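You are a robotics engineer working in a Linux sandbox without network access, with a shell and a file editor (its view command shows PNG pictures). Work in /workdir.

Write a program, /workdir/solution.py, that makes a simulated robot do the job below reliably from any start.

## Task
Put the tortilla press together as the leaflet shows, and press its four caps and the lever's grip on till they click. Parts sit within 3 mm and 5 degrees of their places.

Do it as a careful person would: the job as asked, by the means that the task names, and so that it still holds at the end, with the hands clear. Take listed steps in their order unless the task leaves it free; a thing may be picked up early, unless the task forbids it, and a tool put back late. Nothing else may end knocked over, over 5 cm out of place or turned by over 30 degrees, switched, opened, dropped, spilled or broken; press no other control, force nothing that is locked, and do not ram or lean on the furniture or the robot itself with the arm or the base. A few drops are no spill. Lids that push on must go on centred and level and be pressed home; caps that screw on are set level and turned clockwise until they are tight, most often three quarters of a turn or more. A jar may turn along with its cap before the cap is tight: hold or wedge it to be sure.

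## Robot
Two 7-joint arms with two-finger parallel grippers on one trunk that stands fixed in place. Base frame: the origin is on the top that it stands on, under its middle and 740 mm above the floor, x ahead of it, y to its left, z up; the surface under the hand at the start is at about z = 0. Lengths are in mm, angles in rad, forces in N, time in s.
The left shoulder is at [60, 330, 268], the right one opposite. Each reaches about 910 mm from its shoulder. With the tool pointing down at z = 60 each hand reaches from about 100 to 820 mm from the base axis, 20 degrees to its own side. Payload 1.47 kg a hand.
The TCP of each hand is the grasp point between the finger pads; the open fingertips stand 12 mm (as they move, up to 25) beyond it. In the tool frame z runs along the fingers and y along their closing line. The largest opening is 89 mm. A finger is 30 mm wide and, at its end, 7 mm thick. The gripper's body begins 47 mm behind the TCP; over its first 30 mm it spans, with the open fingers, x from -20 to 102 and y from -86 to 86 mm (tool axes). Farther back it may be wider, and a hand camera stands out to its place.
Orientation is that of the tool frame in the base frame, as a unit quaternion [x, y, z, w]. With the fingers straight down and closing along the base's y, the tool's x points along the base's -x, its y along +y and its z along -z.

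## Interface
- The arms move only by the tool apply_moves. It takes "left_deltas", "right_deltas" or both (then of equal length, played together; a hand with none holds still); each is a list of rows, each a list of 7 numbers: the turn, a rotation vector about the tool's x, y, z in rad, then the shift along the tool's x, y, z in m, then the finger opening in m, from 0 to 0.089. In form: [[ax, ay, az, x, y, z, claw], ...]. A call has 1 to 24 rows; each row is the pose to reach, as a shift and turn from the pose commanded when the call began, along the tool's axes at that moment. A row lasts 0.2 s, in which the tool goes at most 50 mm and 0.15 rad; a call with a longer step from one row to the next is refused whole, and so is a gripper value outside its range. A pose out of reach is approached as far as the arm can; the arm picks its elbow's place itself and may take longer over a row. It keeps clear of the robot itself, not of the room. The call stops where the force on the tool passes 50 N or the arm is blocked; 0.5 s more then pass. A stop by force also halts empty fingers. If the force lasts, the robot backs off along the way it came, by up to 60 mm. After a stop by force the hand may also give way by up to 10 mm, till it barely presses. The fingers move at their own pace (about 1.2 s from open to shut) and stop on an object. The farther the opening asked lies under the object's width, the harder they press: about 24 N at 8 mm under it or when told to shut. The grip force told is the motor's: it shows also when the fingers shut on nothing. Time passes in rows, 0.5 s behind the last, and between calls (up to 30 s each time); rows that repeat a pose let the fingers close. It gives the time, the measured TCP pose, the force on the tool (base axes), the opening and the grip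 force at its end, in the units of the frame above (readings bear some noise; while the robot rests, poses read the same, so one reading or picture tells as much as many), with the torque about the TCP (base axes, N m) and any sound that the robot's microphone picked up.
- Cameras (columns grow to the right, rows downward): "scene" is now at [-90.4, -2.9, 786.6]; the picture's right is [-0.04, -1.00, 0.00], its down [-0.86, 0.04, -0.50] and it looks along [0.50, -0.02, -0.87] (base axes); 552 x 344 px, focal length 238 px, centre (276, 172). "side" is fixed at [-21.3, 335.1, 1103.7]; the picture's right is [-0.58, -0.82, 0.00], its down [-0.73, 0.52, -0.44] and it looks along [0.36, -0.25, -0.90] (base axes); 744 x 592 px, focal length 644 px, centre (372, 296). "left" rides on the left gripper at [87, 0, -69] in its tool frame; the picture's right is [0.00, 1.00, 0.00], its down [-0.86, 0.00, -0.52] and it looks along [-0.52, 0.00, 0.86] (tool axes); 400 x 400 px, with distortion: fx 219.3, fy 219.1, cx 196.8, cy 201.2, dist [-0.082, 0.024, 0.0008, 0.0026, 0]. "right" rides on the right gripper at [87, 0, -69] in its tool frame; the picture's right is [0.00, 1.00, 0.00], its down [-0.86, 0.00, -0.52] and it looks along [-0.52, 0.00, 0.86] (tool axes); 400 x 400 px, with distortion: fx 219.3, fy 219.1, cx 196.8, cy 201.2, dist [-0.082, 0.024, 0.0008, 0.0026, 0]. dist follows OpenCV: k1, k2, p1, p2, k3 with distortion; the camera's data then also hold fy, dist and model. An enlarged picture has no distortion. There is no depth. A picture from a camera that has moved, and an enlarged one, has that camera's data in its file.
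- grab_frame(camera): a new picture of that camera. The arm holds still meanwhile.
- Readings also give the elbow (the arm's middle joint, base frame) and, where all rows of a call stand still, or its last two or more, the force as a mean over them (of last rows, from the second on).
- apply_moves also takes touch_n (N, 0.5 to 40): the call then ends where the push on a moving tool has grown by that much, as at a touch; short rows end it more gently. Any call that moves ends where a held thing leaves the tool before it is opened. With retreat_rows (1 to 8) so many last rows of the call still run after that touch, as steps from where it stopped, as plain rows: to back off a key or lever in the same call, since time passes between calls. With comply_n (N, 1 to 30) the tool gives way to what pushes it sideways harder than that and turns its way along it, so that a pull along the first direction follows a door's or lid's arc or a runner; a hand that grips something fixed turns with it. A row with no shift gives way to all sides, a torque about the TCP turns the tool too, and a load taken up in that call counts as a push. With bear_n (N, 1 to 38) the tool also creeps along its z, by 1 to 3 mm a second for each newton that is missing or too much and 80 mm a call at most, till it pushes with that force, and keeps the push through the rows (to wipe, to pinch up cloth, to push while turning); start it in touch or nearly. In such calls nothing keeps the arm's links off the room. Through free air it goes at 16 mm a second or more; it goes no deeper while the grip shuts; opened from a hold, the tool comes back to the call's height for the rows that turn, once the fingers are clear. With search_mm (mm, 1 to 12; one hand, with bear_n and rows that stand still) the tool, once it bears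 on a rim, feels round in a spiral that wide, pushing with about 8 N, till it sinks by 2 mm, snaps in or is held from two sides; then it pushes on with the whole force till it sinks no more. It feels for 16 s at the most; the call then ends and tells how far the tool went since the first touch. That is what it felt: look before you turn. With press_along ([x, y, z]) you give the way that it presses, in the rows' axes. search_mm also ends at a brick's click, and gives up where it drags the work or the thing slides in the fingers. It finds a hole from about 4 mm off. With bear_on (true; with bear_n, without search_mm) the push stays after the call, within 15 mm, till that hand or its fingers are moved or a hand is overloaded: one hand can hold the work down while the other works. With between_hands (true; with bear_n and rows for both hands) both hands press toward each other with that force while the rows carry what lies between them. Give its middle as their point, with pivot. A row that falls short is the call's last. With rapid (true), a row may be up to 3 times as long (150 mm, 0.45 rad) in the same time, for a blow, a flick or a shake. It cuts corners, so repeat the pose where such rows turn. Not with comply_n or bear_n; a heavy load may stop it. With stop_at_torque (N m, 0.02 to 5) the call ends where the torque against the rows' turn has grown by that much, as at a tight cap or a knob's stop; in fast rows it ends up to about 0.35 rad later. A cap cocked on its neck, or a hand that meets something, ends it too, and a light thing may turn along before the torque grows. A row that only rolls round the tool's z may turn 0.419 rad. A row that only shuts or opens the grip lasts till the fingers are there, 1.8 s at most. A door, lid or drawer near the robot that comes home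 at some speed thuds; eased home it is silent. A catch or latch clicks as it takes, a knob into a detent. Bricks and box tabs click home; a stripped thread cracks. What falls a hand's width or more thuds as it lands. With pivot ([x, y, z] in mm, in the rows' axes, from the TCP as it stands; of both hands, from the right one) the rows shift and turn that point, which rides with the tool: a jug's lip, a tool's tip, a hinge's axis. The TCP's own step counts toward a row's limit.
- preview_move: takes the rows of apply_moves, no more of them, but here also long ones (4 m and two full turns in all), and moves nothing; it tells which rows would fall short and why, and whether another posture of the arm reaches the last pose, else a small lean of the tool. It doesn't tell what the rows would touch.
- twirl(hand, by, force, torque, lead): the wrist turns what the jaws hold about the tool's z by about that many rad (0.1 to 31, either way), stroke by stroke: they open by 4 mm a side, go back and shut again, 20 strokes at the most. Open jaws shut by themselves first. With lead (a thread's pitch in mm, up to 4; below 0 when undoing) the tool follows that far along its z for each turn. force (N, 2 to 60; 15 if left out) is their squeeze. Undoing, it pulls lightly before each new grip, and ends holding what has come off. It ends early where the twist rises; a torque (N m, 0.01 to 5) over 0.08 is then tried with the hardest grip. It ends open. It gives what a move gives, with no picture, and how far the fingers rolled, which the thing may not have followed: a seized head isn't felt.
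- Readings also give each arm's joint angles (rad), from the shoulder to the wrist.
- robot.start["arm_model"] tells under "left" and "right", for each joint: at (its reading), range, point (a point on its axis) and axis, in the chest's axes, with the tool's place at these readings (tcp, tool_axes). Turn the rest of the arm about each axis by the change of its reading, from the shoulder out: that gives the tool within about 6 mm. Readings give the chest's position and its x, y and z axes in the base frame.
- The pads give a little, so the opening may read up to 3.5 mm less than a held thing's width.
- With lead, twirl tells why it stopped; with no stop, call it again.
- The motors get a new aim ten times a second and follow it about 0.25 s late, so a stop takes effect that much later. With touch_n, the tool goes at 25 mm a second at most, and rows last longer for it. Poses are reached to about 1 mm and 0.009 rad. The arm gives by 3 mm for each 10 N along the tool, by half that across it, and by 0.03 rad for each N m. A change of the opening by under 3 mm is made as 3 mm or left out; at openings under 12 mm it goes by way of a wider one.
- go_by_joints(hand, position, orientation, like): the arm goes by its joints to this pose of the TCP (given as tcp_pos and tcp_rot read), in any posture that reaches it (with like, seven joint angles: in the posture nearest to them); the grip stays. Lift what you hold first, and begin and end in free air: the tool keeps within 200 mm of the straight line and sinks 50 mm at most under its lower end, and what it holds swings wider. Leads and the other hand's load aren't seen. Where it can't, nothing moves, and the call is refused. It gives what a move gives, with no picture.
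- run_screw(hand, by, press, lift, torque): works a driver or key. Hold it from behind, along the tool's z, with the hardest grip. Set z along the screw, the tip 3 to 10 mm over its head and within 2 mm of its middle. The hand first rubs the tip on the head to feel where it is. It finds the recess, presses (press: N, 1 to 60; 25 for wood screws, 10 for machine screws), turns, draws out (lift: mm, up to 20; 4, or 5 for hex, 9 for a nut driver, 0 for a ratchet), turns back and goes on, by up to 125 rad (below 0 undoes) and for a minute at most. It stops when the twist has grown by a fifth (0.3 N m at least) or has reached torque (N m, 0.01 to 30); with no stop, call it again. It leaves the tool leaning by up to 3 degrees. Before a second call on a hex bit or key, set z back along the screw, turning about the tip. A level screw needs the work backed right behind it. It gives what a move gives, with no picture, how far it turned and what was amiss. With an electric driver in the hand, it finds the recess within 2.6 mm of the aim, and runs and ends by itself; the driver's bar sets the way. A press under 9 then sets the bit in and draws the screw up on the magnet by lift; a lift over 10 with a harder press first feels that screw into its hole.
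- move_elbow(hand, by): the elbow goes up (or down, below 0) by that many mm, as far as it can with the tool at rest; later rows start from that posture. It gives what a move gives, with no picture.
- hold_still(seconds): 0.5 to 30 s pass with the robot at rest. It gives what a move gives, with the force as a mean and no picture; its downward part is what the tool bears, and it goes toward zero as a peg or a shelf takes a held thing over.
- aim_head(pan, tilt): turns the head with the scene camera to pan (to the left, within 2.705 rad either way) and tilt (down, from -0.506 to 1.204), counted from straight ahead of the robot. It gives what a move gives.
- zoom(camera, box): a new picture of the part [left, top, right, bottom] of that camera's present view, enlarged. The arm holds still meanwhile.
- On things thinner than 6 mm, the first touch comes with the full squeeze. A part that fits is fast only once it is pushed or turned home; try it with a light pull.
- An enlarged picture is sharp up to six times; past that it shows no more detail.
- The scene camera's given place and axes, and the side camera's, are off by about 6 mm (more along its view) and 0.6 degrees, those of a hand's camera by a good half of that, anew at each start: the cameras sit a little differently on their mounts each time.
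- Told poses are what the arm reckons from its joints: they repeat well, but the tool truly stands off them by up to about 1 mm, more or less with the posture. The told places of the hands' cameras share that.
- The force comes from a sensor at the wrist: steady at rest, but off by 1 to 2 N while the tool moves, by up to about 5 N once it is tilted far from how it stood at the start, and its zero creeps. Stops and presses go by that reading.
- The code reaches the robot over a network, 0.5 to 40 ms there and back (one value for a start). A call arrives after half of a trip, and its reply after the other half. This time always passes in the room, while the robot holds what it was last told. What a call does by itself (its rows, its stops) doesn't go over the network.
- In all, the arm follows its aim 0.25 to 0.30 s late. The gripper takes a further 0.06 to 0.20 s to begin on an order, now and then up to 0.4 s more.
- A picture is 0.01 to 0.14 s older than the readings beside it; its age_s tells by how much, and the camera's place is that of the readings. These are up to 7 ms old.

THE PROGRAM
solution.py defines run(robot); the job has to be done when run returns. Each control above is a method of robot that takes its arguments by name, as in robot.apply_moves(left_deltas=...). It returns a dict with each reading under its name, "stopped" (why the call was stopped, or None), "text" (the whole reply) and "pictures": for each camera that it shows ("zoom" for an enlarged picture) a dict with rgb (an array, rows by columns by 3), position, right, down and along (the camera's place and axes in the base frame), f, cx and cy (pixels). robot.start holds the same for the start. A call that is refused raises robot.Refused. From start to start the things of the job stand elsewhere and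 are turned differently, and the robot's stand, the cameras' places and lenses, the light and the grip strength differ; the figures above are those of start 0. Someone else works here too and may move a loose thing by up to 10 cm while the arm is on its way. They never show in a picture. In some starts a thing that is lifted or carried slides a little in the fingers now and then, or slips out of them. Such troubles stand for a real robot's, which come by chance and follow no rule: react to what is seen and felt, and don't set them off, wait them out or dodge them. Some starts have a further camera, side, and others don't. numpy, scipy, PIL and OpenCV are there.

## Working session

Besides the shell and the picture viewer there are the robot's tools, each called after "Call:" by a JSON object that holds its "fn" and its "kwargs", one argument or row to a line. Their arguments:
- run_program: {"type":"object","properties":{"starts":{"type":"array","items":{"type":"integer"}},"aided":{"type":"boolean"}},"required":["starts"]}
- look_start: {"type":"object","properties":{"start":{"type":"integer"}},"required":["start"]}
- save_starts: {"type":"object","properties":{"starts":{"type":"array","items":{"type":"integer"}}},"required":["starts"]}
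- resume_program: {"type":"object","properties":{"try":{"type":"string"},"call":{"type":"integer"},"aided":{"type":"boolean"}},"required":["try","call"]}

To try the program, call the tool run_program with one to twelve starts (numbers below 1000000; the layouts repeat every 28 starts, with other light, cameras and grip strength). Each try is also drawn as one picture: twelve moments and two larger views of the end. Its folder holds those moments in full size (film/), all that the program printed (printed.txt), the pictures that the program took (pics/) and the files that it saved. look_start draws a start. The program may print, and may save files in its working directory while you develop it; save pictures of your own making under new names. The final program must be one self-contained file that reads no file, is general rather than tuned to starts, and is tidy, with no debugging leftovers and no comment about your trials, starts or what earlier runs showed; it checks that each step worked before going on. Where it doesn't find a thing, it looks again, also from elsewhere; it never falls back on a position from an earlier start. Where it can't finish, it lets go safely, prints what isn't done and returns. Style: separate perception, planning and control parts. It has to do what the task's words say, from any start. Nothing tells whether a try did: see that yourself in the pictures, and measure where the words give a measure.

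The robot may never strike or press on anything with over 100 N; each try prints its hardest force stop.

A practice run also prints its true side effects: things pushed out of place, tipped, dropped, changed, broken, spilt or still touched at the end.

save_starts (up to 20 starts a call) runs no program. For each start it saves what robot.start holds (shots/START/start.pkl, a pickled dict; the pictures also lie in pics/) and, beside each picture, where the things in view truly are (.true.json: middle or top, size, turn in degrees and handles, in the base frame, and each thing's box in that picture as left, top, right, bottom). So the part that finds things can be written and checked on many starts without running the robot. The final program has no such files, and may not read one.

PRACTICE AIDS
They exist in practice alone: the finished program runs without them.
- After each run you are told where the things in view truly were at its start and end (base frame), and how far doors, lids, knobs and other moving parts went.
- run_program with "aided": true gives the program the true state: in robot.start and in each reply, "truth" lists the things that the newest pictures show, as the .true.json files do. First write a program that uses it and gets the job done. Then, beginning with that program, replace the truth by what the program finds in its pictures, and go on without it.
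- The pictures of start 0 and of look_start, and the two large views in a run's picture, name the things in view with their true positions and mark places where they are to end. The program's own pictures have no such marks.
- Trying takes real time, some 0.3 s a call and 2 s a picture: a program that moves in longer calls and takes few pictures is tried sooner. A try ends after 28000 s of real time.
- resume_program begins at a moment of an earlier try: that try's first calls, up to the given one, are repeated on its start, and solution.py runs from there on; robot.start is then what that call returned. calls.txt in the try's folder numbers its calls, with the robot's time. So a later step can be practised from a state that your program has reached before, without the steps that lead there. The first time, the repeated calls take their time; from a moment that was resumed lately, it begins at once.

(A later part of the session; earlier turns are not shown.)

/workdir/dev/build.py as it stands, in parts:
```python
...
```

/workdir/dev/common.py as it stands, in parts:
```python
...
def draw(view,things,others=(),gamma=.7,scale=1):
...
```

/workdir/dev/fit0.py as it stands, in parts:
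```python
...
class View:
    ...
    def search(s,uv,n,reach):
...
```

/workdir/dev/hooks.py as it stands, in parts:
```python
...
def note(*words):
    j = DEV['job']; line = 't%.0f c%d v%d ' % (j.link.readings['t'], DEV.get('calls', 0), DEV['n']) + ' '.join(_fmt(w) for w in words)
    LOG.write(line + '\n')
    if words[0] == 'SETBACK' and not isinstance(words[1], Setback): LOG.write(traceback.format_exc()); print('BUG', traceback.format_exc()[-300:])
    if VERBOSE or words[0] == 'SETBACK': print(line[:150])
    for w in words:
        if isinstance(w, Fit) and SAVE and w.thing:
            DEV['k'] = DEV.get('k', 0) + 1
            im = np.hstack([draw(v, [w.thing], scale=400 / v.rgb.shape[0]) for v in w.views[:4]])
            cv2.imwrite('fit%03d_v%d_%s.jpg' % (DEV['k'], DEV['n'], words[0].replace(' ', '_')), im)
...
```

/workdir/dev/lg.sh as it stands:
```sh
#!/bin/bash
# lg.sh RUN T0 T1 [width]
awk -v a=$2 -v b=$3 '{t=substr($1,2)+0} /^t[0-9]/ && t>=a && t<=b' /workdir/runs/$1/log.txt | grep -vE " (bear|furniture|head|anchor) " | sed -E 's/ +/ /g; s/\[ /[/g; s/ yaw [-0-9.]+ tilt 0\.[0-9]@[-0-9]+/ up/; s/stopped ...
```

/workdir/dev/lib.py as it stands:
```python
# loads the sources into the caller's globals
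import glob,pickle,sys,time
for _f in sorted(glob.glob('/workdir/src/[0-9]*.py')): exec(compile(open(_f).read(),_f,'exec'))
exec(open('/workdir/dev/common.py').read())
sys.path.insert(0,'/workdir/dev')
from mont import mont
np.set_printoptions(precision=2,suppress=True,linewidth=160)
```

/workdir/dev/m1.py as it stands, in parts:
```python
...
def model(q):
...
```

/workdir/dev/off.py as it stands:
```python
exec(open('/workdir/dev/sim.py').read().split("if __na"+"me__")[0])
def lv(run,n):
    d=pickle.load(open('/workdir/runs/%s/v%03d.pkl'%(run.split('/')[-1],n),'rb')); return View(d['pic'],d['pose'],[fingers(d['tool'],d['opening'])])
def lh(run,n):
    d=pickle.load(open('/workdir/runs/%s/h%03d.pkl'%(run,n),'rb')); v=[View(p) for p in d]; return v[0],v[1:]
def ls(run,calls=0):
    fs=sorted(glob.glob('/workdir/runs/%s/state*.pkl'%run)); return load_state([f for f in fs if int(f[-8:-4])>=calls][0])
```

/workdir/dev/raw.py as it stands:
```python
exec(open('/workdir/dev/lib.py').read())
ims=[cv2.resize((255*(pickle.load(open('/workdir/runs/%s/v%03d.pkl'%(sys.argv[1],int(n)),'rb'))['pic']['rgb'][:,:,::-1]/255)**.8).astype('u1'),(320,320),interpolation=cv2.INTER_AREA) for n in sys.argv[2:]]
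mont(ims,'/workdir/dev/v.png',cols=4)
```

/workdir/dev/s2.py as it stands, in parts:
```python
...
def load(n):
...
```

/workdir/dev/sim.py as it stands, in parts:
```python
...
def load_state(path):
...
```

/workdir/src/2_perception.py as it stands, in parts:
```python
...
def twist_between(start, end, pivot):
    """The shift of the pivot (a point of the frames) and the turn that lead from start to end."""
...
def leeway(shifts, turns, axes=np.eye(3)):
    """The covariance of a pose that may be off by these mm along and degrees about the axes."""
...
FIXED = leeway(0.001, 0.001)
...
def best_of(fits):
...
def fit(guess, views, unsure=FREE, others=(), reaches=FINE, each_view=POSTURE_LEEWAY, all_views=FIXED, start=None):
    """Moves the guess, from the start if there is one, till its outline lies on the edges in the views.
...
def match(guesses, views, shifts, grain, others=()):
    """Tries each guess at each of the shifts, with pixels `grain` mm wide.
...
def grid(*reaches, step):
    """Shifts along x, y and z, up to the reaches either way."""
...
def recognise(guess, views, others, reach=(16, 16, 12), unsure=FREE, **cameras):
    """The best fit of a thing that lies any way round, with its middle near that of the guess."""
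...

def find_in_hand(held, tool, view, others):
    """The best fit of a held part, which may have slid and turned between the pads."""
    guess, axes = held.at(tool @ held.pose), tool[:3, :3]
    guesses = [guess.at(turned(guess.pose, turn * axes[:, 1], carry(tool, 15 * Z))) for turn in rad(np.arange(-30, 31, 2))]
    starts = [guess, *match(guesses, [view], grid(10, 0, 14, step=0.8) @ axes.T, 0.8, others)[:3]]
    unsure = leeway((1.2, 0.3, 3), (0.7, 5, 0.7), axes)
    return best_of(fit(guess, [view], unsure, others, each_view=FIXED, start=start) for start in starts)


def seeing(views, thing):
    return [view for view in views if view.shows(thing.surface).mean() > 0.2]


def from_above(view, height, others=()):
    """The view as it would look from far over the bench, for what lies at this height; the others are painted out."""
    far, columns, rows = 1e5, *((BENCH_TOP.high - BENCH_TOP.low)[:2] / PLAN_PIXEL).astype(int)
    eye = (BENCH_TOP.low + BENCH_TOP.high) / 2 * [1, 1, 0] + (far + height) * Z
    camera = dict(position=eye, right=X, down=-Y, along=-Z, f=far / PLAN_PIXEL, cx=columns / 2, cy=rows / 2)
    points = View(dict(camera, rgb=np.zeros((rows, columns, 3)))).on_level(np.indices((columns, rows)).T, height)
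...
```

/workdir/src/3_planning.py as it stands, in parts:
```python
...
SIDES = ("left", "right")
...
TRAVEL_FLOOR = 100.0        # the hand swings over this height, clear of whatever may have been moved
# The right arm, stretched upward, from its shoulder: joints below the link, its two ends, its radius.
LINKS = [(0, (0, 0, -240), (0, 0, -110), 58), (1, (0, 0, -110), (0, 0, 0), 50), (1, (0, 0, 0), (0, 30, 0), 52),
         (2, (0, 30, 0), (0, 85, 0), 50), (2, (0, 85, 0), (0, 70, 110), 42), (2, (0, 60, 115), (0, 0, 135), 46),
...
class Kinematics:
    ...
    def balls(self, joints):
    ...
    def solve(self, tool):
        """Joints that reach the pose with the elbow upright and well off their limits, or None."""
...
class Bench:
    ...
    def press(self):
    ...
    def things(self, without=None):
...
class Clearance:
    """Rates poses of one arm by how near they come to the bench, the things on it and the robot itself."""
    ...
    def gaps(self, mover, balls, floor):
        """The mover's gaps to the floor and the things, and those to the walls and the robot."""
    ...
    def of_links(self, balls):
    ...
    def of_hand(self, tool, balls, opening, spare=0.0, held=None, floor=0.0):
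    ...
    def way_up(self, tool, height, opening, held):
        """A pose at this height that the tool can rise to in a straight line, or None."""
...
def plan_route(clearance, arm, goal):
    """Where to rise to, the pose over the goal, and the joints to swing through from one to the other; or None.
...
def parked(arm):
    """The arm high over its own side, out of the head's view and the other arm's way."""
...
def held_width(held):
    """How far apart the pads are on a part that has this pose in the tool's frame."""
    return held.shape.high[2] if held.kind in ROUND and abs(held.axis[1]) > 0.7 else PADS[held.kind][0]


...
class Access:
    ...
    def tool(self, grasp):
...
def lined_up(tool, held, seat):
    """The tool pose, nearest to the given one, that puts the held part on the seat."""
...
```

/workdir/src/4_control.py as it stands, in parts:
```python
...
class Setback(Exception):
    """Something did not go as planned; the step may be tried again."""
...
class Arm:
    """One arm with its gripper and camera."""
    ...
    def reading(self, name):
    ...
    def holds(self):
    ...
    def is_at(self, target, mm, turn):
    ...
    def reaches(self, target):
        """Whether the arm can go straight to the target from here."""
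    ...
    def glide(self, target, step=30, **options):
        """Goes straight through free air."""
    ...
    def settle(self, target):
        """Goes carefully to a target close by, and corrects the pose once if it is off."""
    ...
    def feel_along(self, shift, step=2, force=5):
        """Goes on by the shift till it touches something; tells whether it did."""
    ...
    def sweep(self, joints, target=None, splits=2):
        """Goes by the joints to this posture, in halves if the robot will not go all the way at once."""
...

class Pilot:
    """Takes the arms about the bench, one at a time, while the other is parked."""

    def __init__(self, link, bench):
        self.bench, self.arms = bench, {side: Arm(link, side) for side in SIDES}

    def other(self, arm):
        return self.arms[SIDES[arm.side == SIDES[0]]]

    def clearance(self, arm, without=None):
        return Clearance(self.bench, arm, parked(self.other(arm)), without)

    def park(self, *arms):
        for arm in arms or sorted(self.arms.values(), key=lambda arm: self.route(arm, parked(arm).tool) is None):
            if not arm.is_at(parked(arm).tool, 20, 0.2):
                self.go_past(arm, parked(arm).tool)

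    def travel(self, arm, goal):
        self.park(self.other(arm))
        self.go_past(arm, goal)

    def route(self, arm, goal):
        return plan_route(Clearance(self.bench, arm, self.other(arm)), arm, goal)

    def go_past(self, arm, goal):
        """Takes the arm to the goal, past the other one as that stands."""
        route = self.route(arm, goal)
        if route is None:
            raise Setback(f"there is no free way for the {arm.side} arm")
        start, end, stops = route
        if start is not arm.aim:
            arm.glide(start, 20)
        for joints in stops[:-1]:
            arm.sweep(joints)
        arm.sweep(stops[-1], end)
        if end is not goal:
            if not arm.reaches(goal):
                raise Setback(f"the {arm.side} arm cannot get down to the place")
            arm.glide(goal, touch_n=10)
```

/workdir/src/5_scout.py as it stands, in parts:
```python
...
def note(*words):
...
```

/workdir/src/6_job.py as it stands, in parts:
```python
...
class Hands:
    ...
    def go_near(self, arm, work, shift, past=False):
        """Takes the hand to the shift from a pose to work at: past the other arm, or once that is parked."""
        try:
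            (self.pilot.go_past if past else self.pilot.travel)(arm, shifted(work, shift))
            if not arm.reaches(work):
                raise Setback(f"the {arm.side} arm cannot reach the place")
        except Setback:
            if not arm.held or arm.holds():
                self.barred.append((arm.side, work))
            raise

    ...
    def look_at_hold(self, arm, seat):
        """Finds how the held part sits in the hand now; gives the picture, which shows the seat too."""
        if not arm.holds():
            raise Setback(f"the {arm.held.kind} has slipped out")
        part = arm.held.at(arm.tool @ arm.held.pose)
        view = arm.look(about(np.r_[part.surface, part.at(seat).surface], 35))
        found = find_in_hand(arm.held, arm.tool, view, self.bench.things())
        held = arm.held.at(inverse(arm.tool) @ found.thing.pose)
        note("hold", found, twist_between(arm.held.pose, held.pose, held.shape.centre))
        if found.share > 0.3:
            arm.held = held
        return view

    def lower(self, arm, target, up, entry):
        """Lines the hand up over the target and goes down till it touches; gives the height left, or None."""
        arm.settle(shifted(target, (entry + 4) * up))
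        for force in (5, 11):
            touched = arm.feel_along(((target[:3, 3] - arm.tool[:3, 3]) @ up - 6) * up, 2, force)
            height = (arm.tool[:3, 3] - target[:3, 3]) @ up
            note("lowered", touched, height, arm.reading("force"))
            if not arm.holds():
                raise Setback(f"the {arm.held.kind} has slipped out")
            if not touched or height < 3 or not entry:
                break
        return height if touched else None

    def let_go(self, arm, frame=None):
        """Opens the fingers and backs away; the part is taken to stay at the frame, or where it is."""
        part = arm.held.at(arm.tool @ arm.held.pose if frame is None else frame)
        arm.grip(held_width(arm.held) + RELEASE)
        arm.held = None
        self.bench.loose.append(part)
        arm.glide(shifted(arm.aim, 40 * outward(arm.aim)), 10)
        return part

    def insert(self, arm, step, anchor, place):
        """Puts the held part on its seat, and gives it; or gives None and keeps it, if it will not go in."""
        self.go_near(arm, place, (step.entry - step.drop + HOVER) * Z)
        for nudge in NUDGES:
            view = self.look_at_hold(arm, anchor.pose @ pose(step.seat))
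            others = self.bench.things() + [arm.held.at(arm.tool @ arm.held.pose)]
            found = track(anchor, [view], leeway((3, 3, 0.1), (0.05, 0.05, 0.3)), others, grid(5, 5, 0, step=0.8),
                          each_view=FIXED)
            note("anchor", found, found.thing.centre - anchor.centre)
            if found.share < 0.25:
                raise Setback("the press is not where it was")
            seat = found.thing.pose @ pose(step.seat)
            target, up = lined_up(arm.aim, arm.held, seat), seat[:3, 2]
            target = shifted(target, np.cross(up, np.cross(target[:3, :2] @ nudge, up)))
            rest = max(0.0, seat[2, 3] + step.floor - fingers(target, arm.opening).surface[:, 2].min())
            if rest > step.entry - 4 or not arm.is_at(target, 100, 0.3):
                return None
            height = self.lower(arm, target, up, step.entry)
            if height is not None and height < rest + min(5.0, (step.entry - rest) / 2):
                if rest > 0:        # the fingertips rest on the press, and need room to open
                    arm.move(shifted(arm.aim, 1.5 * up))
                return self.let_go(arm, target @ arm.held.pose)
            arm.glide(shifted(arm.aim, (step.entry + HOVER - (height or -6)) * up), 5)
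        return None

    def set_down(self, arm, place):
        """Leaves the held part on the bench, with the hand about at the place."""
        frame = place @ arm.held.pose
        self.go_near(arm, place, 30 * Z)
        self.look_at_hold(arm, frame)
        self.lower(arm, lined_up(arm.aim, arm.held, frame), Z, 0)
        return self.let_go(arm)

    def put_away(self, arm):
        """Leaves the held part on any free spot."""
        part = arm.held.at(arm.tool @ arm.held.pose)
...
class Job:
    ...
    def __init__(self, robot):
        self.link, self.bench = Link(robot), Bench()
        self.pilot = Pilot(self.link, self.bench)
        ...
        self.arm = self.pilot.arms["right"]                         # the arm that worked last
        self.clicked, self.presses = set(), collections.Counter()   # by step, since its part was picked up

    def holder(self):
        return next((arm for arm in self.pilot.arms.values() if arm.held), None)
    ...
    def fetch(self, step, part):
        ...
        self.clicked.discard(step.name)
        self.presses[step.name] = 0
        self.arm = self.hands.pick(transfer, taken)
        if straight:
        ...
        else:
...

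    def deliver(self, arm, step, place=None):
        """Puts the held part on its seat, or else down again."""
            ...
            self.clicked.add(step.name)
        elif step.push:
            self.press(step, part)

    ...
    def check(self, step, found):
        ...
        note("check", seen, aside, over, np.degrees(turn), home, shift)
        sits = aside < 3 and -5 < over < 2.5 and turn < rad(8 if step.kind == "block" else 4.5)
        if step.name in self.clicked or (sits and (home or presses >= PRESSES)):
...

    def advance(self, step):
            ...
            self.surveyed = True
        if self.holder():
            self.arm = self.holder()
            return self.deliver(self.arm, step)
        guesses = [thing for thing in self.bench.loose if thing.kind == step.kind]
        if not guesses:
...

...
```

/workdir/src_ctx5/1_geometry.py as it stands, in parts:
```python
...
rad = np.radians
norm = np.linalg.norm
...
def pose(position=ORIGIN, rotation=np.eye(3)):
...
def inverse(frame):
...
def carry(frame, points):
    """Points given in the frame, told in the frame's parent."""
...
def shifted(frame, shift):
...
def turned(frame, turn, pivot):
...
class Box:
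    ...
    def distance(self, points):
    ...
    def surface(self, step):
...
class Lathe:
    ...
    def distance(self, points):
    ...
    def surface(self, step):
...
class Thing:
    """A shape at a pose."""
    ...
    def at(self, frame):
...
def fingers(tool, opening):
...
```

```bash
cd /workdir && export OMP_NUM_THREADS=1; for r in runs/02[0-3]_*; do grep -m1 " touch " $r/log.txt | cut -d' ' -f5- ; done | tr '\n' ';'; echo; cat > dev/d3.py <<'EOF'
exec(open("/workdir/dev/off.py").read())
job=load_state('/workdir/runs/023_start73/state0325.pkl'); arm=job.pilot.arms['left']; oth=job.pilot.other(arm)
print(arm.tool[:3,3],arm.tool[:3,2].round(2),arm.joints,arm.model.solve(arm.aim), oth.tool[:3,3])
c=Clearance(job.bench,arm,oth); balls=arm.model.balls(arm.joints)
print('links',c.of_links(balls),'hand',c.of_hand(arm.tool,balls,arm.opening,3), 'floor',c.of_hand(arm.tool,balls,arm.opening,3,None,TRAVEL_FLOOR))
for m in (Thing('hand',arm.tool),fingers(arm.tool,arm.opening)): print([g.round() for g in c.gaps(m,balls,0)])
for h in (0,140,165,190,220,270,340):
    w=c.way_up(arm.aim,h,arm.opening,None); print(h,None if w is None else w[:3,3].round())
EOF
python dev/d3.py; grep -E "^32[2-5] " runs/023_start73/replies.txt | cut -c1-260
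```

```text
True -1.37;True 0.06;True -0.92;True -1.08;True -1.08;True -1.19;True -1.03;True -0.79;True -1.03;True -1.78;False -4.90;True -0.35;True -1.46;True -0.46;True -0.80;True -0.77;True 0.01;True -1.37;
[-17.2 120.  182.6] [ 0.18 -0.31 -0.93] [ 2.23 -1.14  0.01  3.02 -0.36  1.15 -1.82] [ 2.25 -1.14  0.    3.02 -0.38  1.15 -1.81] [ 300.4 -330.   520.2]
links 0.0 hand 0.0 floor 0.0
[array([205., 241., 344., 516., 296., 323., 384., 239., 255., 280., 455., 490., 247.]), array([607.,  57.,  40., 528., 519.])]
[array([166., 211., 301., 486., 263., 282., 342., 179., 200., 253., 426., 458., 195.]), array([595.,  77.,  40., 581., 566.])]
0 [-18. 120. 182.]
140 [-18. 120. 182.]
165 [-18. 120. 182.]
190 [-18. 121. 190.]
220 [-21. 126. 220.]
270 [-26. 134. 270.]
340 [-32. 145. 340.]
322 zoom 5.80 times; it has an f, cx and cy of its own
323 go_by_joints t: 535.2 | left_tcp_pos: [-17.2, 119.8, 182.8] | left_tcp_rot: [0.492, 0.851, -0.091, 0.158] | left_force: [-0.2, 0.5, -0.3] | left_ft_torque: [-0.09, -0.02, 0.0] | left_grip_width: 88.8 | left_grasp_force: 0.1 | left_joint angles: [2.234, -1.
324 hold_still t: 536.2 | left_tcp_pos: [-17.2, 120.0, 182.6] | left_tcp_rot: [0.492, 0.851, -0.091, 0.158] | left_force: [-0.2, 0.5, -0.7] | left_mean force: [-0.15, 0.49, -0.55] | left_ft_torque: [-0.12, -0.04, 0.0] | left_grip_width: 88.8 | left_grasp_force
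325 zoom 5.79 times; it has an f, cx and cy of its own
```

```bash
cd /workdir && grep -B3 "cannot reach" runs/023_start88/log.txt | cut -c1-330; dev/lg.sh 023_start75 1130 1260 | grep -v spot
```

```text
t157 c116 v27 examine [cap c[ 167.9 -344.8    6.9] yaw -0.1 tilt 0.4@-53 sh 0.94 sc 182]
t157 c116 v27 plan pin c[ 157.1 -295.9   13.5] yaw -0.0 tilt 0.1@15 cost 4.9 right pick [ 161.7 -291.4   36.6] lean 30 place [ 212.  -141.7   48.6] lean 30 open 32 False
right hand would fall short: row 2 (row 2: the arm would meet the robot's body; short by 21.0 mm and 0.0 rad; another posture of the arm reaches the last pose)
t168 c122 v27 SETBACK the right arm cannot reach the place
--
t231 c184 v37 examine [cap c[ 168.  -345.     7.2] yaw 0.0 tilt 0.3@-62 sh 0.94 sc 181]
t231 c184 v37 plan pin c[ 157.  -296.1   13.5] yaw -0.0 tilt 0.1@57 cost 6.8 right pick [ 156.9 -296.1   43.2] lean 30 place [ 212.  -148.2   55.3] lean 30 open 32 False
right hand would fall short: row 2 (row 2: the arm would meet the robot's body; short by 16.0 mm and 0.0 rad; no clear posture reaches the last pose from here; it does with the tool turned by [0.227, -0.105, -0.087] rad about the base axes)
t243 c190 v37 SETBACK the right arm cannot reach the place
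--
t842 c626 v97 examine [cap c[ 167.8 -344.9    6.8] yaw 0.0 tilt 0.4@-28 sh 0.95 sc 183]
t842 c626 v97 plan cap c[ 167.8 -344.9    6.8] yaw 0.0 tilt 0.4@-28 cost 6.9 right pick [ 168.1 -344.9   30.4] lean 30 place [ 342.5 -227.5  131.7] lean 30 open 47 True
right hand would fall short: row 1, 2 (row 1: the arm would meet the robot's body; short by 15.0 mm and 0.0 rad; no clear posture reaches the last pose from here; it does with the tool turned by [0.436, -0.227, -0.192] rad about the base axes)
t851 c632 v97 SETBACK the right arm cannot reach the place
--
t892 c674 v103 examine [cap c[ 168.9 -345.2    7.6] yaw -0.0 tilt 0.1@-153 sh 0.97 sc 190]
t892 c674 v103 plan cap c[ 168.9 -345.2    7.6] yaw -0.0 tilt 0.1@-153 cost 6.6 left pick [ 169.  -345.1   31.2] lean 30 place [ 342.4 -227.7  131.7] lean 30 open 47 True
left hand would fall short: row 1, 2 (row 1: the arm would meet the robot's body; short by 14.0 mm and 0.0 rad; no clear posture reaches the last pose from here)
t903 c680 v103 SETBACK the left arm cannot reach the place
t1138 c758 v119 before pick [grip c[490.3 -340.9 15.9] yaw -86.4 tilt 90.6@-86 sh 0.86 sc 76] [0.7 -0.2 -0. ]
t1144 c761 v119 picked 31.60 [-0.3 -0.4 0.1][0. 0. -0.1]
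t1160 c769 v120 hold [grip c[493.1 -347.7 47.7] up sh 0.03 sc -30] [0. 0. -0.][-0. -0.1 -0. ]
t1165 c771 v120 lowered True -4.20 [-3.3 0.5 0.5]
t1167 c773 v120 STEP grip
t1181 c783 v122 examine [grip c[463. -337.8 23.2] yaw -2.8 tilt 49.5@180 sh 0.44 sc 15]
t1181 c783 v122 SETBACK the grip is not to be seen where it seemed to be
t1181 c783 v122 STEP grip
t1188 c793 v122 follow base [base c[372.3 -20.3 62.3] up sh 0.55 sc 463] [0.3 0.1 0.1]
t1196 c799 v124 examine [grip c[495.1 -400.1 18.8] yaw 119.9 tilt 178.8@131 sh 0.73 sc 185]
t1203 c805 v126 examine [grip c[495.2 -399.6 18.2] yaw -0.1 tilt 179.0@103 sh 0.75 sc 199]
t1203 c805 v126 plan grip c[495.2 -399.6 18.2] yaw -0.1 tilt 179.0@103 cost 8.2 left pick [477.2 -393.4 27.4] lean 59 place [493.4 -338.5 35.1] lean 3
t1220 c813 v127 before pick [grip c[494.1 -399.6 18.2] yaw -19.3 tilt 179.1@104 sh 0.71 sc 90] [-1.1 -0.1 -0. ]
t1226 c816 v127 picked 31.60 [0.3 -0.2 -0. ][0. 0.1 0.1]
t1242 c825 v128 hold [grip c[493.1 -347.6 47.1] yaw 91.1 tilt 91.9@-90 sh 0.62 sc 57] [-0.5 -0. -0.1][-0.1 1.6 -0.1]
t1246 c827 v128 lowered True -0.42 [0.1 1.4 -0.5]
t1248 c829 v128 STEP grip
t1260 c837 v130 examine [grip c[489.5 -347.9 15. ] yaw 0.1 tilt 89.7@-90 sh 0.74 sc 119]
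```

```bash
cd /workdir && export OMP_NUM_THREADS=1 && cat > dev/d3.py <<'EOF'
exec(open("/workdir/dev/off.py").read())
job=load_state(sorted(glob.glob('/workdir/runs/023_start88/state*.pkl'))[-1])
d=pickle.load(open(sorted(glob.glob('/workdir/runs/023_start88/state*.pkl'))[-1],'rb'))
def rep(tag,side,tool,op):
    arm=job.pilot.arms[side]; c=job.pilot.clearance(arm); j=arm.model.solve(tool)
    if j is None: return
    balls=arm.model.balls(j); low=arm.model.links<=2
    cen=np.r_[c.centres,balls[low]]; rr=np.r_[c.radii,arm.model.radii[low]]; lk=np.r_[arm.model.links+10,arm.model.links[low]]
    out=[]
    for m in (Thing('hand',tool),fingers(tool,op)):
        g=m.distance(cen,100)-rr; out.append('%.0f(L%d)'%(g.min(),lk[g.argmin()]))
    mv=arm.model.links>=5; g=(norm(balls[mv][:,None]-cen,axis=2)-arm.model.radii[mv][:,None]-rr)
    print(tag,side,tool[:3,3].round(),tool[:3,2].round(2),out,'wrist %.0f'%g.min(),'shoulder axis: hand %.0f fing %.0f'%tuple(min(np.hypot(*(m.surface[:,:2]-[60,y]).T).min() for y in(330,-330)) for m in (Thing('hand',tool),fingers(tool,op))))
for side,tool in d['barred']: rep('FAIL',side,tool,40)
import re
for run in sorted(glob.glob('/workdir/runs/02[1-3]_*')):
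    rp={int(l.split()[0]):l for l in open(run+'/replies.txt') if l.split()[0].isdigit()}
    for l in open(run+'/log.txt'):
        m=re.match(r't\d+ c(\d+) v\d+ picked',l)
        if m:
            r=rp[int(m.group(1))]
            for side in SIDES:
                p=np.array(eval(re.search(side+r'_tcp_pos: (\[.*?\])',r).group(1))); q=eval(re.search(side+r'_tcp_rot: (\[.*?\])',r).group(1))
                if p[2]<100 and min(np.hypot(p[0]-60,p[1]-y) for y in (330,-330))<135: rep('ok '+run[-2:],side,pose(p,Rotation.from_quat(q).as_matrix()),40)
EOF
python dev/d3.py; python dev/raw.py 023_start75 119 120 121
```

```text
FAIL right [ 162. -291.   37.] [-0.35 -0.35 -0.87] ['40(L0)', '18(L0)'] wrist 59 shoulder axis: hand 97 fing 76
FAIL right [ 157. -296.   43.] [-0.46 -0.19 -0.87] ['38(L0)', '21(L0)'] wrist 62 shoulder axis: hand 95 fing 79
FAIL right [ 168. -345.   30.] [-0.47 -0.19 -0.86] ['39(L0)', '17(L0)'] wrist 55 shoulder axis: hand 96 fing 75
FAIL left [ 169. -345.   31.] [-0.46 -0.19 -0.87] ['39(L10)', '18(L10)'] wrist 47 shoulder axis: hand 96 fing 76
ok t0 right [ 194. -332.   34.] [-0.35  0.35 -0.87] ['49(L0)', '39(L0)'] wrist 68 shoulder axis: hand 105 fing 97
ok 88 right [ 158. -258.   30.] [-0.2  -0.46 -0.86] ['49(L0)', '30(L0)'] wrist 64 shoulder axis: hand 106 fing 87
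ok 88 right [ 168. -345.   30.] [-0.5   0.01 -0.86] ['44(L0)', '25(L0)'] wrist 65 shoulder axis: hand 101 fing 83
```

View /workdir/dev/v.png

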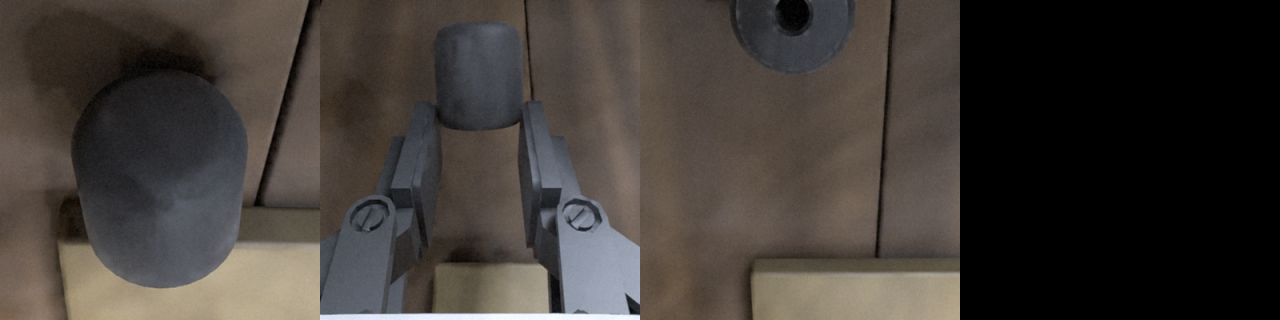

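```bash
cd /workdir && export OMP_NUM_THREADS=1 OPENBLAS_NUM_THREADS=1 && cat > dev/ed.py <<'EOF'
P,L,C,S,J,G=['/workdir/src/%s.py'%n for n in ('2_perception','3_planning','4_control','5_scout','6_job','1_geometry')]
def sub(p, old, new, count=1):
    s=open(p).read(); assert old in s, (p, old[:60]); open(p,'w').write(s.replace(old,new,count))
def between(p, a, b, new):
    s=open(p).read(); i=s.index(a); j=s.index(b,i) if b else len(s); open(p,'w').write(s[:i]+new+s[j:])
EOF
python - <<'EOF'
exec(open('/workdir/dev/ed.py').read())
sub(L,'(0, 0, -110), 58)','(0, 0, -110), 70)')
between(P,'def find_in_hand','def seeing','''def find_in_hand(held, tool, view, others):
    """The best fit of a held part, which may have slid and turned between the pads: a little, or else a lot."""
    guess, axes = held.at(tool @ held.pose), tool[:3, :3]
    unsure = leeway((1.2, 0.3, 3), (0.7, 5, 0.7), axes)

    def starts(degrees, reach):
        guesses = [guess.at(turned(guess.pose, turn * axes[:, 1], carry(tool, 15 * Z)))
                   for turn in rad(np.linspace(-degrees, degrees, 31))]
        return match(guesses, [view], grid(*reach, step=0.8) @ axes.T, 0.8, others)[:3]

    fits = [fit(guess, [view], unsure, others, each_view=FIXED, start=start)
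            for start in [guess, *starts(30, (10, 0, 14))]]
    if best_of(fits).share < 0.45:
        fits += [fit(start, [view], unsure, others, each_view=FIXED) for start in starts(60, (26, 0, 18))]
    return best_of(fits)


''')
between(C,'class Pilot',None,'''class Pilot:
    """Takes the arms about the bench, one at a time, while the other is parked."""

    def __init__(self, link, bench):
        self.bench, self.arms = bench, {side: Arm(link, side) for side in SIDES}

    def other(self, arm):
        return self.arms[SIDES[arm.side == SIDES[0]]]

    def clearance(self, arm, without=None):
        return Clearance(self.bench, arm, parked(self.other(arm)), without)

    def route(self, arm, goal):
        return plan_route(Clearance(self.bench, arm, self.other(arm)), arm, goal)

    def park(self, *arms):
        """Parks the given arms, or both. Out of a tight corner an arm first goes back the way it came."""
        for arm in arms or sorted(self.arms.values(), key=lambda arm: self.route(arm, parked(arm).tool) is None):
            home = parked(arm).tool
            if not arm.is_at(home, 20, 0.2):
                while not (route := self.route(arm, home)) and arm.trail:
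                    earlier = arm.trail.pop()
                    if way_back := self.route(arm, earlier):
                        self.follow(arm, way_back, earlier)
                self.follow(arm, route, home)
            arm.trail.clear()

    def travel(self, arm, goal, past=False):
        """Takes the arm to the goal: past the other one as that stands, or once that is parked."""
        if not past:
            self.park(self.other(arm))
        route = self.route(arm, goal)
        if route:
            arm.trail.append(arm.aim)
        self.follow(arm, route, goal)

    @staticmethod
    def follow(arm, route, goal):
        if route is None:
            raise Setback(f"there is no free way for the {arm.side} arm")
        start, end, stops = route
        if start is not arm.aim:
            arm.glide(start, 20)
        for joints in stops[:-1]:
            arm.sweep(joints)
        arm.sweep(stops[-1], end)
        if end is not goal:
            if not arm.reaches(goal):
                raise Setback(f"the {arm.side} arm cannot get down to the place")
            arm.glide(goal, touch_n=10)
''')
sub(C,'''in the tool's frame
''','''in the tool's frame
        self.trail = []                                 # the poses that it has set out from since it was parked
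''')
sub(J,"(self.pilot.go_past if past else self.pilot.travel)(arm, shifted(work, shift))","self.pilot.travel(arm, shifted(work, shift), past)")
sub(J,'''        elif step.push:
            self.press(step, part)''','''        elif step.clicks:
            self.press(step, part)''')
sub(J,"sits = aside < 3 and -5 < over < 2.5 and","sits = aside < 3 and -5 < over < (2 if step.push else 2.5) and")
EOF
grep -n "go_past\|pilot.travel" dev/*.py | grep -v "^dev/ed.py" | head; grep -h " check " runs/02[23]_*/log.txt | awk '{for(i=1;i<=NF;i++) if($i=="sc"){print $(i+2),$(i+3),$(i+4),$(i+5)}}' | awk '$1>1.5||$2>1.2||$2<-2||$3>3.5' | tr '\n' ';'; cat > dev/d4.py <<'EOF'
exec(open("/workdir/dev/off.py").read())
d=pickle.load(open('/workdir/runs/023_start75/v120.pkl','rb')); v=lv('023_start75',120); tool=d['tool']
held=Thing('grip',inverse(tool)@pose([493.1,-347.7,47.7-18])); t0=time.time()
f=find_in_hand(held,tool,v,[]); print(f.share,twist_between(held.pose,inverse(tool)@f.thing.pose,held.shape.centre).round(2),held.centre,time.time()-t0)
EOF
python dev/d4.py; sed -n '/__main__/,$p' dev/sim.py | head -30
```

```text
0.60 -2.74 0.60 True;2.66 -0.23 0.87 True;3.89 3.04 27.30 False;3.84 2.93 27.38 False;0.47 -2.65 0.93 True;3.10 4.07 18.08 False;0.29 -2.34 0.32 True;0.39 -2.21 0.91 True;0.82 0.48 5.28 True;0.23906335095169684 [17.72 -0.01 17.5  -0.   -0.28 -0.  ] [-1.99  0.   20.83] 0.15459632873535156
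if __name__=='__main__':
  cv2.setNumThreads(1)
  for n in sys.argv[1:]:
    job=setup(int(n)) if n.isdigit() else load_state(n); b=job.bench; out=[]; t0=time.time()
    for step in STEPS[:int(os.environ.get('NS',9))]:
      for k in range(7):
        gs=[t for t in b.loose if t.kind==step.kind]
        if not gs: out.append(step.kind+':missing'); break
        g=min(gs,key=lambda t:norm(t.centre-job.seat(step)[:3,3]))
        part,tr,st=job.plan_next(step,g)
        if not tr: out.append('%s:NONE%s'%(step.kind,g.centre[:2].round())); b.loose.remove(g); break
        out.append('%s%s%s%.0f/%.0f/%.0f'%(part.kind[:3],':' if st else '>',tr.side[0],tr.cost,np.degrees(angle(tr.pick[:3,2],-Z)),np.degrees(angle(tr.place[:3,2],-Z))))
        arm=job.arm=job.pilot.arms[tr.side]; [teleport(a,parked(a).tool,89) for a in job.pilot.arms.values()]
        vp=plan_viewpoints(job.pilot.clearance(arm,part),part,(66,48))
        if len(vp)<2: out.append('NOVIEW')
        else: hop(job,arm,vp[0].tool,'view',out)
        teleport(arm,arm.aim,tr.opening); hop(job,arm,shifted(tr.pick,55*outward(tr.pick)),'pick',out)
        b.loose.remove(part); arm.held=part.at(inverse(tr.pick)@tr.part.pose); teleport(arm,shifted(tr.pick,40*outward(tr.pick)),held_width(arm.held))
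        hop(job,arm,shifted(tr.place,Z*(step.entry-step.drop+HOVER if st else 30)),'place',out)
        new=part.at(tr.place@arm.held.pose); arm.held=None
        if st: break
        tl=np.degrees(angle(new.axis,Z)); want=0 if tl<50 else 90 if tl<135 else 180
        if new.kind in ROUND and abs(tl-want)>5:
            low=new.surface[:,2].min(); new=new.at(turned(new.pose,unit(np.cross(Z,new.axis))*rad(want-tl),new.centre)); new=new.at(shifted(new.pose,Z*(low-new.surface[:,2].min())))
        out[-1]+='(%.0f@%.0f,%.0f)'%(tl,*new.centre[:2]); b.loose.append(new)
      if step.push:
        P=Thing(step.kind,job.seat(step)); b.loose.append(P); sp=[P.pose@pose(Z*P.shape.high[2])]
        if step.anchor=='lever': sp.insert(0,job.anchor(step).pose@pose(BRACE))
        pl=next(filter(None,(plan_presses(b,list(job.pilot.arms.values()),sp,[],l) for l in rad([0,18,30]))),None); b.loose.remove(P)
        out.append('P'+(''.join(a.side[0]+'%.0f'%np.degrees(angle(t[:3,2],-Z)) for a,t in pl) if pl else 'NONE'))
```

```bash
cd /workdir && export OMP_NUM_THREADS=1 OPENBLAS_NUM_THREADS=1 && cat >> dev/d4.py <<'EOF'
print((inverse(tool)[:3,:3]@Z).round(2))
g=f.thing; r=recognise(g,[v],[],(14,14,14)); print(r.share,twist_between(held.pose,inverse(tool)@r.thing.pose,held.shape.centre).round(2),r.thing.centre,r.thing.axis)
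cv2.imwrite('/workdir/dev/v.png',np.hstack([draw(v,[t],scale=400/v.rgb.shape[0]) for t in (held.at(tool@held.pose),f.thing,r.thing)]))
EOF
python dev/d4.py;  dev/lg.sh 023_start75 1100 1145 210 | grep -E "plan|examine"; awk '$1>=760 && $1<=769' runs/023_start75/replies.txt | sed -E 's/left_[a-z_ ]+: (\[[^]]*\]|[-0-9.]+) \|//g; s/(right_joint angles|right_elbow|chest [a-z]+|right_tcp_rot|right_ft_torque|head pan, tilt|right joints allow[^:]*): \[[^|]*\|?//g' | tr -s ' ' | cut -c1-170
```

```text
0.23906335095169684 [17.72 -0.01 17.5  -0.   -0.28 -0.  ] [-1.99  0.   20.83] 0.1523113250732422
[ 0.86 -0.   -0.5 ]
0.6261783996407516 [ 9.53  1.77 19.68 -0.91  0.08 -1.46] [ 491.29 -369.5    46.03] [ 0.99  0.01 -0.15]
t1111 c738 v114 examine [cap c[342. -127.4 108.2] up sh 0.92 sc 170]
t1120 c744 v116 examine [grip c[489.6 -340.7 15.9] yaw 3.3 tilt 90.5@-87 sh 0.68 sc 120]
t1128 c750 v118 examine ends [grip c[489.6 -340.8 15.9] yaw 3.6 tilt 90.7@-86 sh 0.70 sc 267]
t1128 c750 v118 plan grip c[489.6 -340.8 15.9] yaw 3.6 tilt 90.7@-86 cost 9.9 right pick [490.4 -352.7 32.8] lean 31 place [493.4 -330.5 29.8] lean 60 open 48 False
760 apply_moves t: 1142.4 | right_tcp_pos: [491.0, -352.6, 33.1] | right_force: [-0.1, 1.4, -1.2] | right_grip_width: 47.9 | right_grasp_force: 0.1 | 
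761 apply_moves t: 1143.9 | right_tcp_pos: [490.8, -353.3, 32.8] | right_force: [-0.2, 1.3, -1.1] | right_mean force: [-0.17, 1.36, -1.14] | right_grip_width: 31.6 | righ
762 apply_moves t: 1145.9 | right_tcp_pos: [491.5, -364.0, 71.9] | right_force: [0.0, 0.8, -1.5] | right_grip_width: 30.9 | right_grasp_force: 26.7 | 
763 apply_moves t: 1148.5 | right_tcp_pos: [494.1, -404.5, 219.4] | right_force: [-0.3, 1.0, -1.7] | right_grip_width: 30.9 | right_grasp_force: 26.8 | 
764 go_by_joints t: 1151.4 | right_tcp_pos: [493.1, -238.0, 220.4] | right_force: [-3.2, 0.5, -0.2] | right_grip_width: 30.9 | right_grasp_force: 26.2 | 
765 preview_move every row is in reach
766 apply_moves t: 1159.4 | right_tcp_pos: [493.0, -330.9, 59.7] | right_force: [-3.3, 0.6, 0.1] | right_grip_width: 30.9 | right_grasp_force: 26.3 | 
767 preview_move every row is in reach
768 hold_still t: 1160.5 | right_tcp_pos: [493.1, -330.7, 59.9] | right_force: [-3.4, 0.6, 0.2] | right_mean force: [-3.42, 0.64, 0.2] | right_grip_width: 30.9 | right_gr
769 zoom 1.92 times; it has an f, cx and cy of its own
```

View /workdir/dev/v.png

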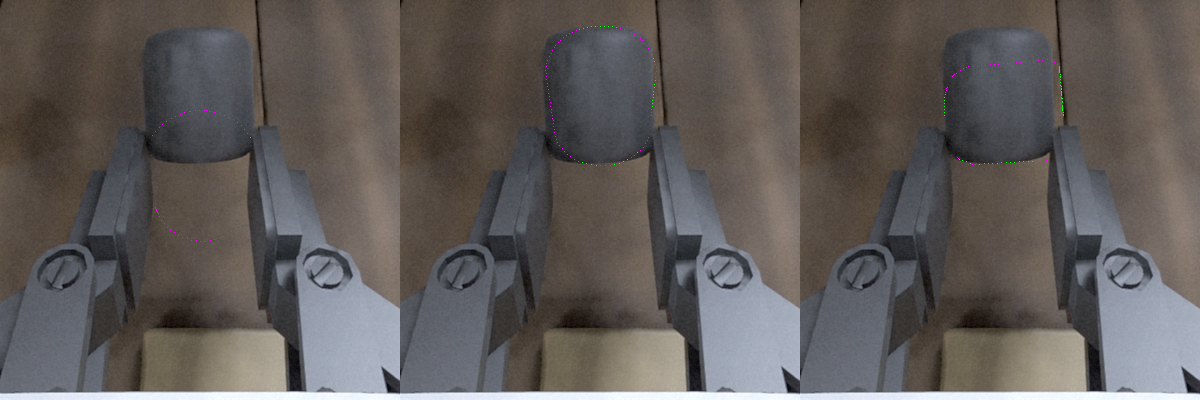

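```bash
cd /workdir && export OMP_NUM_THREADS=1 OPENBLAS_NUM_THREADS=1 && python - <<'EOF'
exec(open('/workdir/dev/ed.py').read())
sub(P,'np.linspace(-degrees, degrees, 31)','np.arange(-degrees, degrees + 1, 2)')
sub(P,'starts(60, (26, 0, 18))','starts(120, (26, 0, 18))')
sub(J,'''gives the picture, which shows the seat too."""''','''if it does, it gives the picture, which shows the seat too."""''')
sub(J,'''        if found.share > 0.3:
            arm.held = held
        return view
''','''        if found.share < 0.3:
            return None
        arm.held = held
        return view
''')
between(J,'    def lower(self','    def let_go','''    def lower(self, arm, target, up, start, forces):
        """Lines the hand up at the start height over the target, and goes down till it touches with one of the forces
        after the other; gives the height left, or None if there was no touch."""
        arm.settle(shifted(target, start * up))
        for force in forces:
            touched = arm.feel_along(((target[:3, 3] - arm.tool[:3, 3]) @ up - 6) * up, 2, force)
            height = (arm.tool[:3, 3] - target[:3, 3]) @ up
            note("lowered", touched, height, arm.reading("force"))
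            if not arm.holds():
                raise Setback(f"the {arm.held.kind} has slipped out")
            if not touched or height < 3:
                break
        return height if touched else None

''')
sub(J,'''            others = self.bench.things() + [arm.held.at(arm.tool @ arm.held.pose)]
''','''            if view is None:
                return None
            others = self.bench.things() + [arm.held.at(arm.tool @ arm.held.pose)]
''')
sub(J,'self.lower(arm, target, up, step.entry)','self.lower(arm, target, up, step.entry + 4, (5, 11))')
sub(J,'''        self.look_at_hold(arm, frame)
        self.lower(arm, lined_up(arm.aim, arm.held, frame), Z, 0)
''','''        self.look_at_hold(arm, frame)
        target = lined_up(arm.aim, arm.held, frame)
        if not arm.is_at(target, 100, 0.3):
            target = shifted(arm.aim, (frame[2, 3] - (arm.aim @ arm.held.pose)[2, 3]) * Z)
        self.lower(arm, target, Z, min(20.0, arm.aim[2, 3] - target[2, 3]), (5,))
''')
sub(J,'''        if self.holder():
            self.arm = self.holder()
            return self.deliver(self.arm, step)
''','''        if self.holder():
            self.arm, self.retried = self.holder(), not self.retried
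            return self.deliver(self.arm, step) if self.retried else self.hands.put_away(self.arm)
''')
sub(J,'''        self.presses[step.name] = 0
        self.arm = self.hands.pick''','''        self.presses[step.name], self.retried = 0, False
        self.arm = self.hands.pick''')
sub(J,'''since its part was picked up
''','''since its part was picked up
        self.retried = False                                        # whether the held part has had a second try
''')
EOF
python dev/d4.py | head -1; sed -n '/def set_down/,/def put_away/p' src/6_job.py; (python dev/sim.py $(seq 0 2 27) > dev/simA.txt 2>&1 &); timeout 570 python dev/sim.py $(seq 1 2 27) > dev/simB.txt 2>&1; cat dev/simA.txt dev/simB.txt | grep -ciE "NONE|NOVIEW|route|Error"; wc -l dev/sim?.txt
```

```text
0.41748495573421096 [-29.43   0.05 -23.95   0.    -1.65  -0.  ] [-1.99  0.   20.83] 0.24744343757629395
    def set_down(self, arm, place):
        """Leaves the held part on the bench, with the hand about at the place."""
        frame = place @ arm.held.pose
        self.go_near(arm, place, 30 * Z)
        self.look_at_hold(arm, frame)
        target = lined_up(arm.aim, arm.held, frame)
        if not arm.is_at(target, 100, 0.3):
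            target = shifted(arm.aim, (frame[2, 3] - (arm.aim @ arm.held.pose)[2, 3]) * Z)
        self.lower(arm, target, Z, min(20.0, arm.aim[2, 3] - target[2, 3]), (5,))
        return self.let_go(arm)

    def put_away(self, arm):
2
   9 dev/simA.txt
  14 dev/simB.txt
  23 total
```

```bash
cd /workdir && export OMP_NUM_THREADS=1 OPENBLAS_NUM_THREADS=1 && python - <<'EOF'
exec(open('/workdir/dev/ed.py').read())
sub(P,'''        fits += [fit(start, [view], unsure, others, each_view=FIXED) for start in starts(120, (26, 0, 18))]
''','''        far = [fit(start, [view], unsure, others, each_view=FIXED) for start in starts(120, (26, 0, 18))]
        fits += [found for found in far if found.share > 0.55]
''')
EOF
python dev/d4.py | head -1; sleep 200; wc -l dev/sim?.txt; cat dev/simA.txt dev/simB.txt | grep -iE "NONE|NOVIEW|route|Error|!" | cut -c1-400; grep -E "^(4|17) " dev/sim?.txt | cut -c1-420
```

```text
0.03217488860173951 [ 0.01  0.   -0.01  0.   -0.    0.  ] [-1.99  0.   20.83] 0.2277059555053711
  14 dev/simA.txt
  14 dev/simB.txt
  28 total
2 pin:NONE[ 82. -83.] Pl0 lea:r-0/0/0 cap:r1/0/0 Pr0 cap:r7/30/30 Pr0 blo:r1/0/0 lev:r1/0/0 cap:l2/0/0 Pl0 cap:r3/15/15 Pr0 gri:r-0/0/0 Pr0l0 24s
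6 pin:NONE[ 180. -314.] Pr0 lea:r-0/0/0 cap:r0/0/0 Pr0 cap:l-0/0/0 Pl0 blo:r1/0/0 lev:r0/0/0 cap:l1/0/0 Pl0 cap:l7/30/30 Pl0 gri>r10/15/60(15@372,282) gri:r-0/0/0 Pr0l0 22s
dev/simA.txt:4 pin>r8/30/30(0@212,-148) pin:r2/0/0 Pr0 lea:r-0/0/0 cap:r-0/0/0 Pr0 cap:r-0/0/0 Pr0 blo:r1/0/0 lev:r-0/0/0 cap:r6/30/30 Pr0 cap:r7/30/30 Pr0 gri:r0/0/0 Pr0l0 19s
dev/simB.txt:17 pin>l9/45/15(120@161,141) pin>r3/0/0(90@481,-199) pin>l13/60/30(0@401,-219) pin:l2/0/0 Pl0 lea:l0/0/0 cap:r4/15/15 Pr0 cap:r1/0/0 Pr0 blo:r1/0/0 lev:r1/0/0 cap:l4/15/15 Pl0 cap:l4/15/15 Pl0 gri:l-1/0/0 Pr0l0 56s
```

```bash
cd /workdir && export OMP_NUM_THREADS=1 OPENBLAS_NUM_THREADS=1 && NS=1 timeout 550 python dev/sim.py dev/st2.pkl dev/st6.pkl dev/st12.pkl | cut -c1-300
```

```text
dev/st2.pkl cap>l24/60/60(0@403,402) pin>l16/60/30(0@162,142) pin:r3/0/0 Pr0 14s
dev/st6.pkl pin>l4/20/15(120@232,-78) pin>l2/0/0(90@430,303) pin>l12/60/30(0@430,303) pin:l2/0/0 Pl0 53s
dev/st12.pkl pin>l6/15/15(90@393,-169) pin>l10/60/30(0@233,-109) pin:l2/0/0 Pl0 41s
```

```bash
cd /workdir
sed -i "s/if VERBOSE or words\[0\] == 'SETBACK': print(line\[:150\])/if VERBOSE or (words[0] == 'SETBACK' and DEV.setdefault('sb', []).append(0) is None and len(DEV['sb']) < 9): print(line.replace('SETBACK ', '').replace('the ', '').replace('stopped', '')[:100])/" dev/hooks.py && python dev/build.py
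```

```text
2205 lines
```

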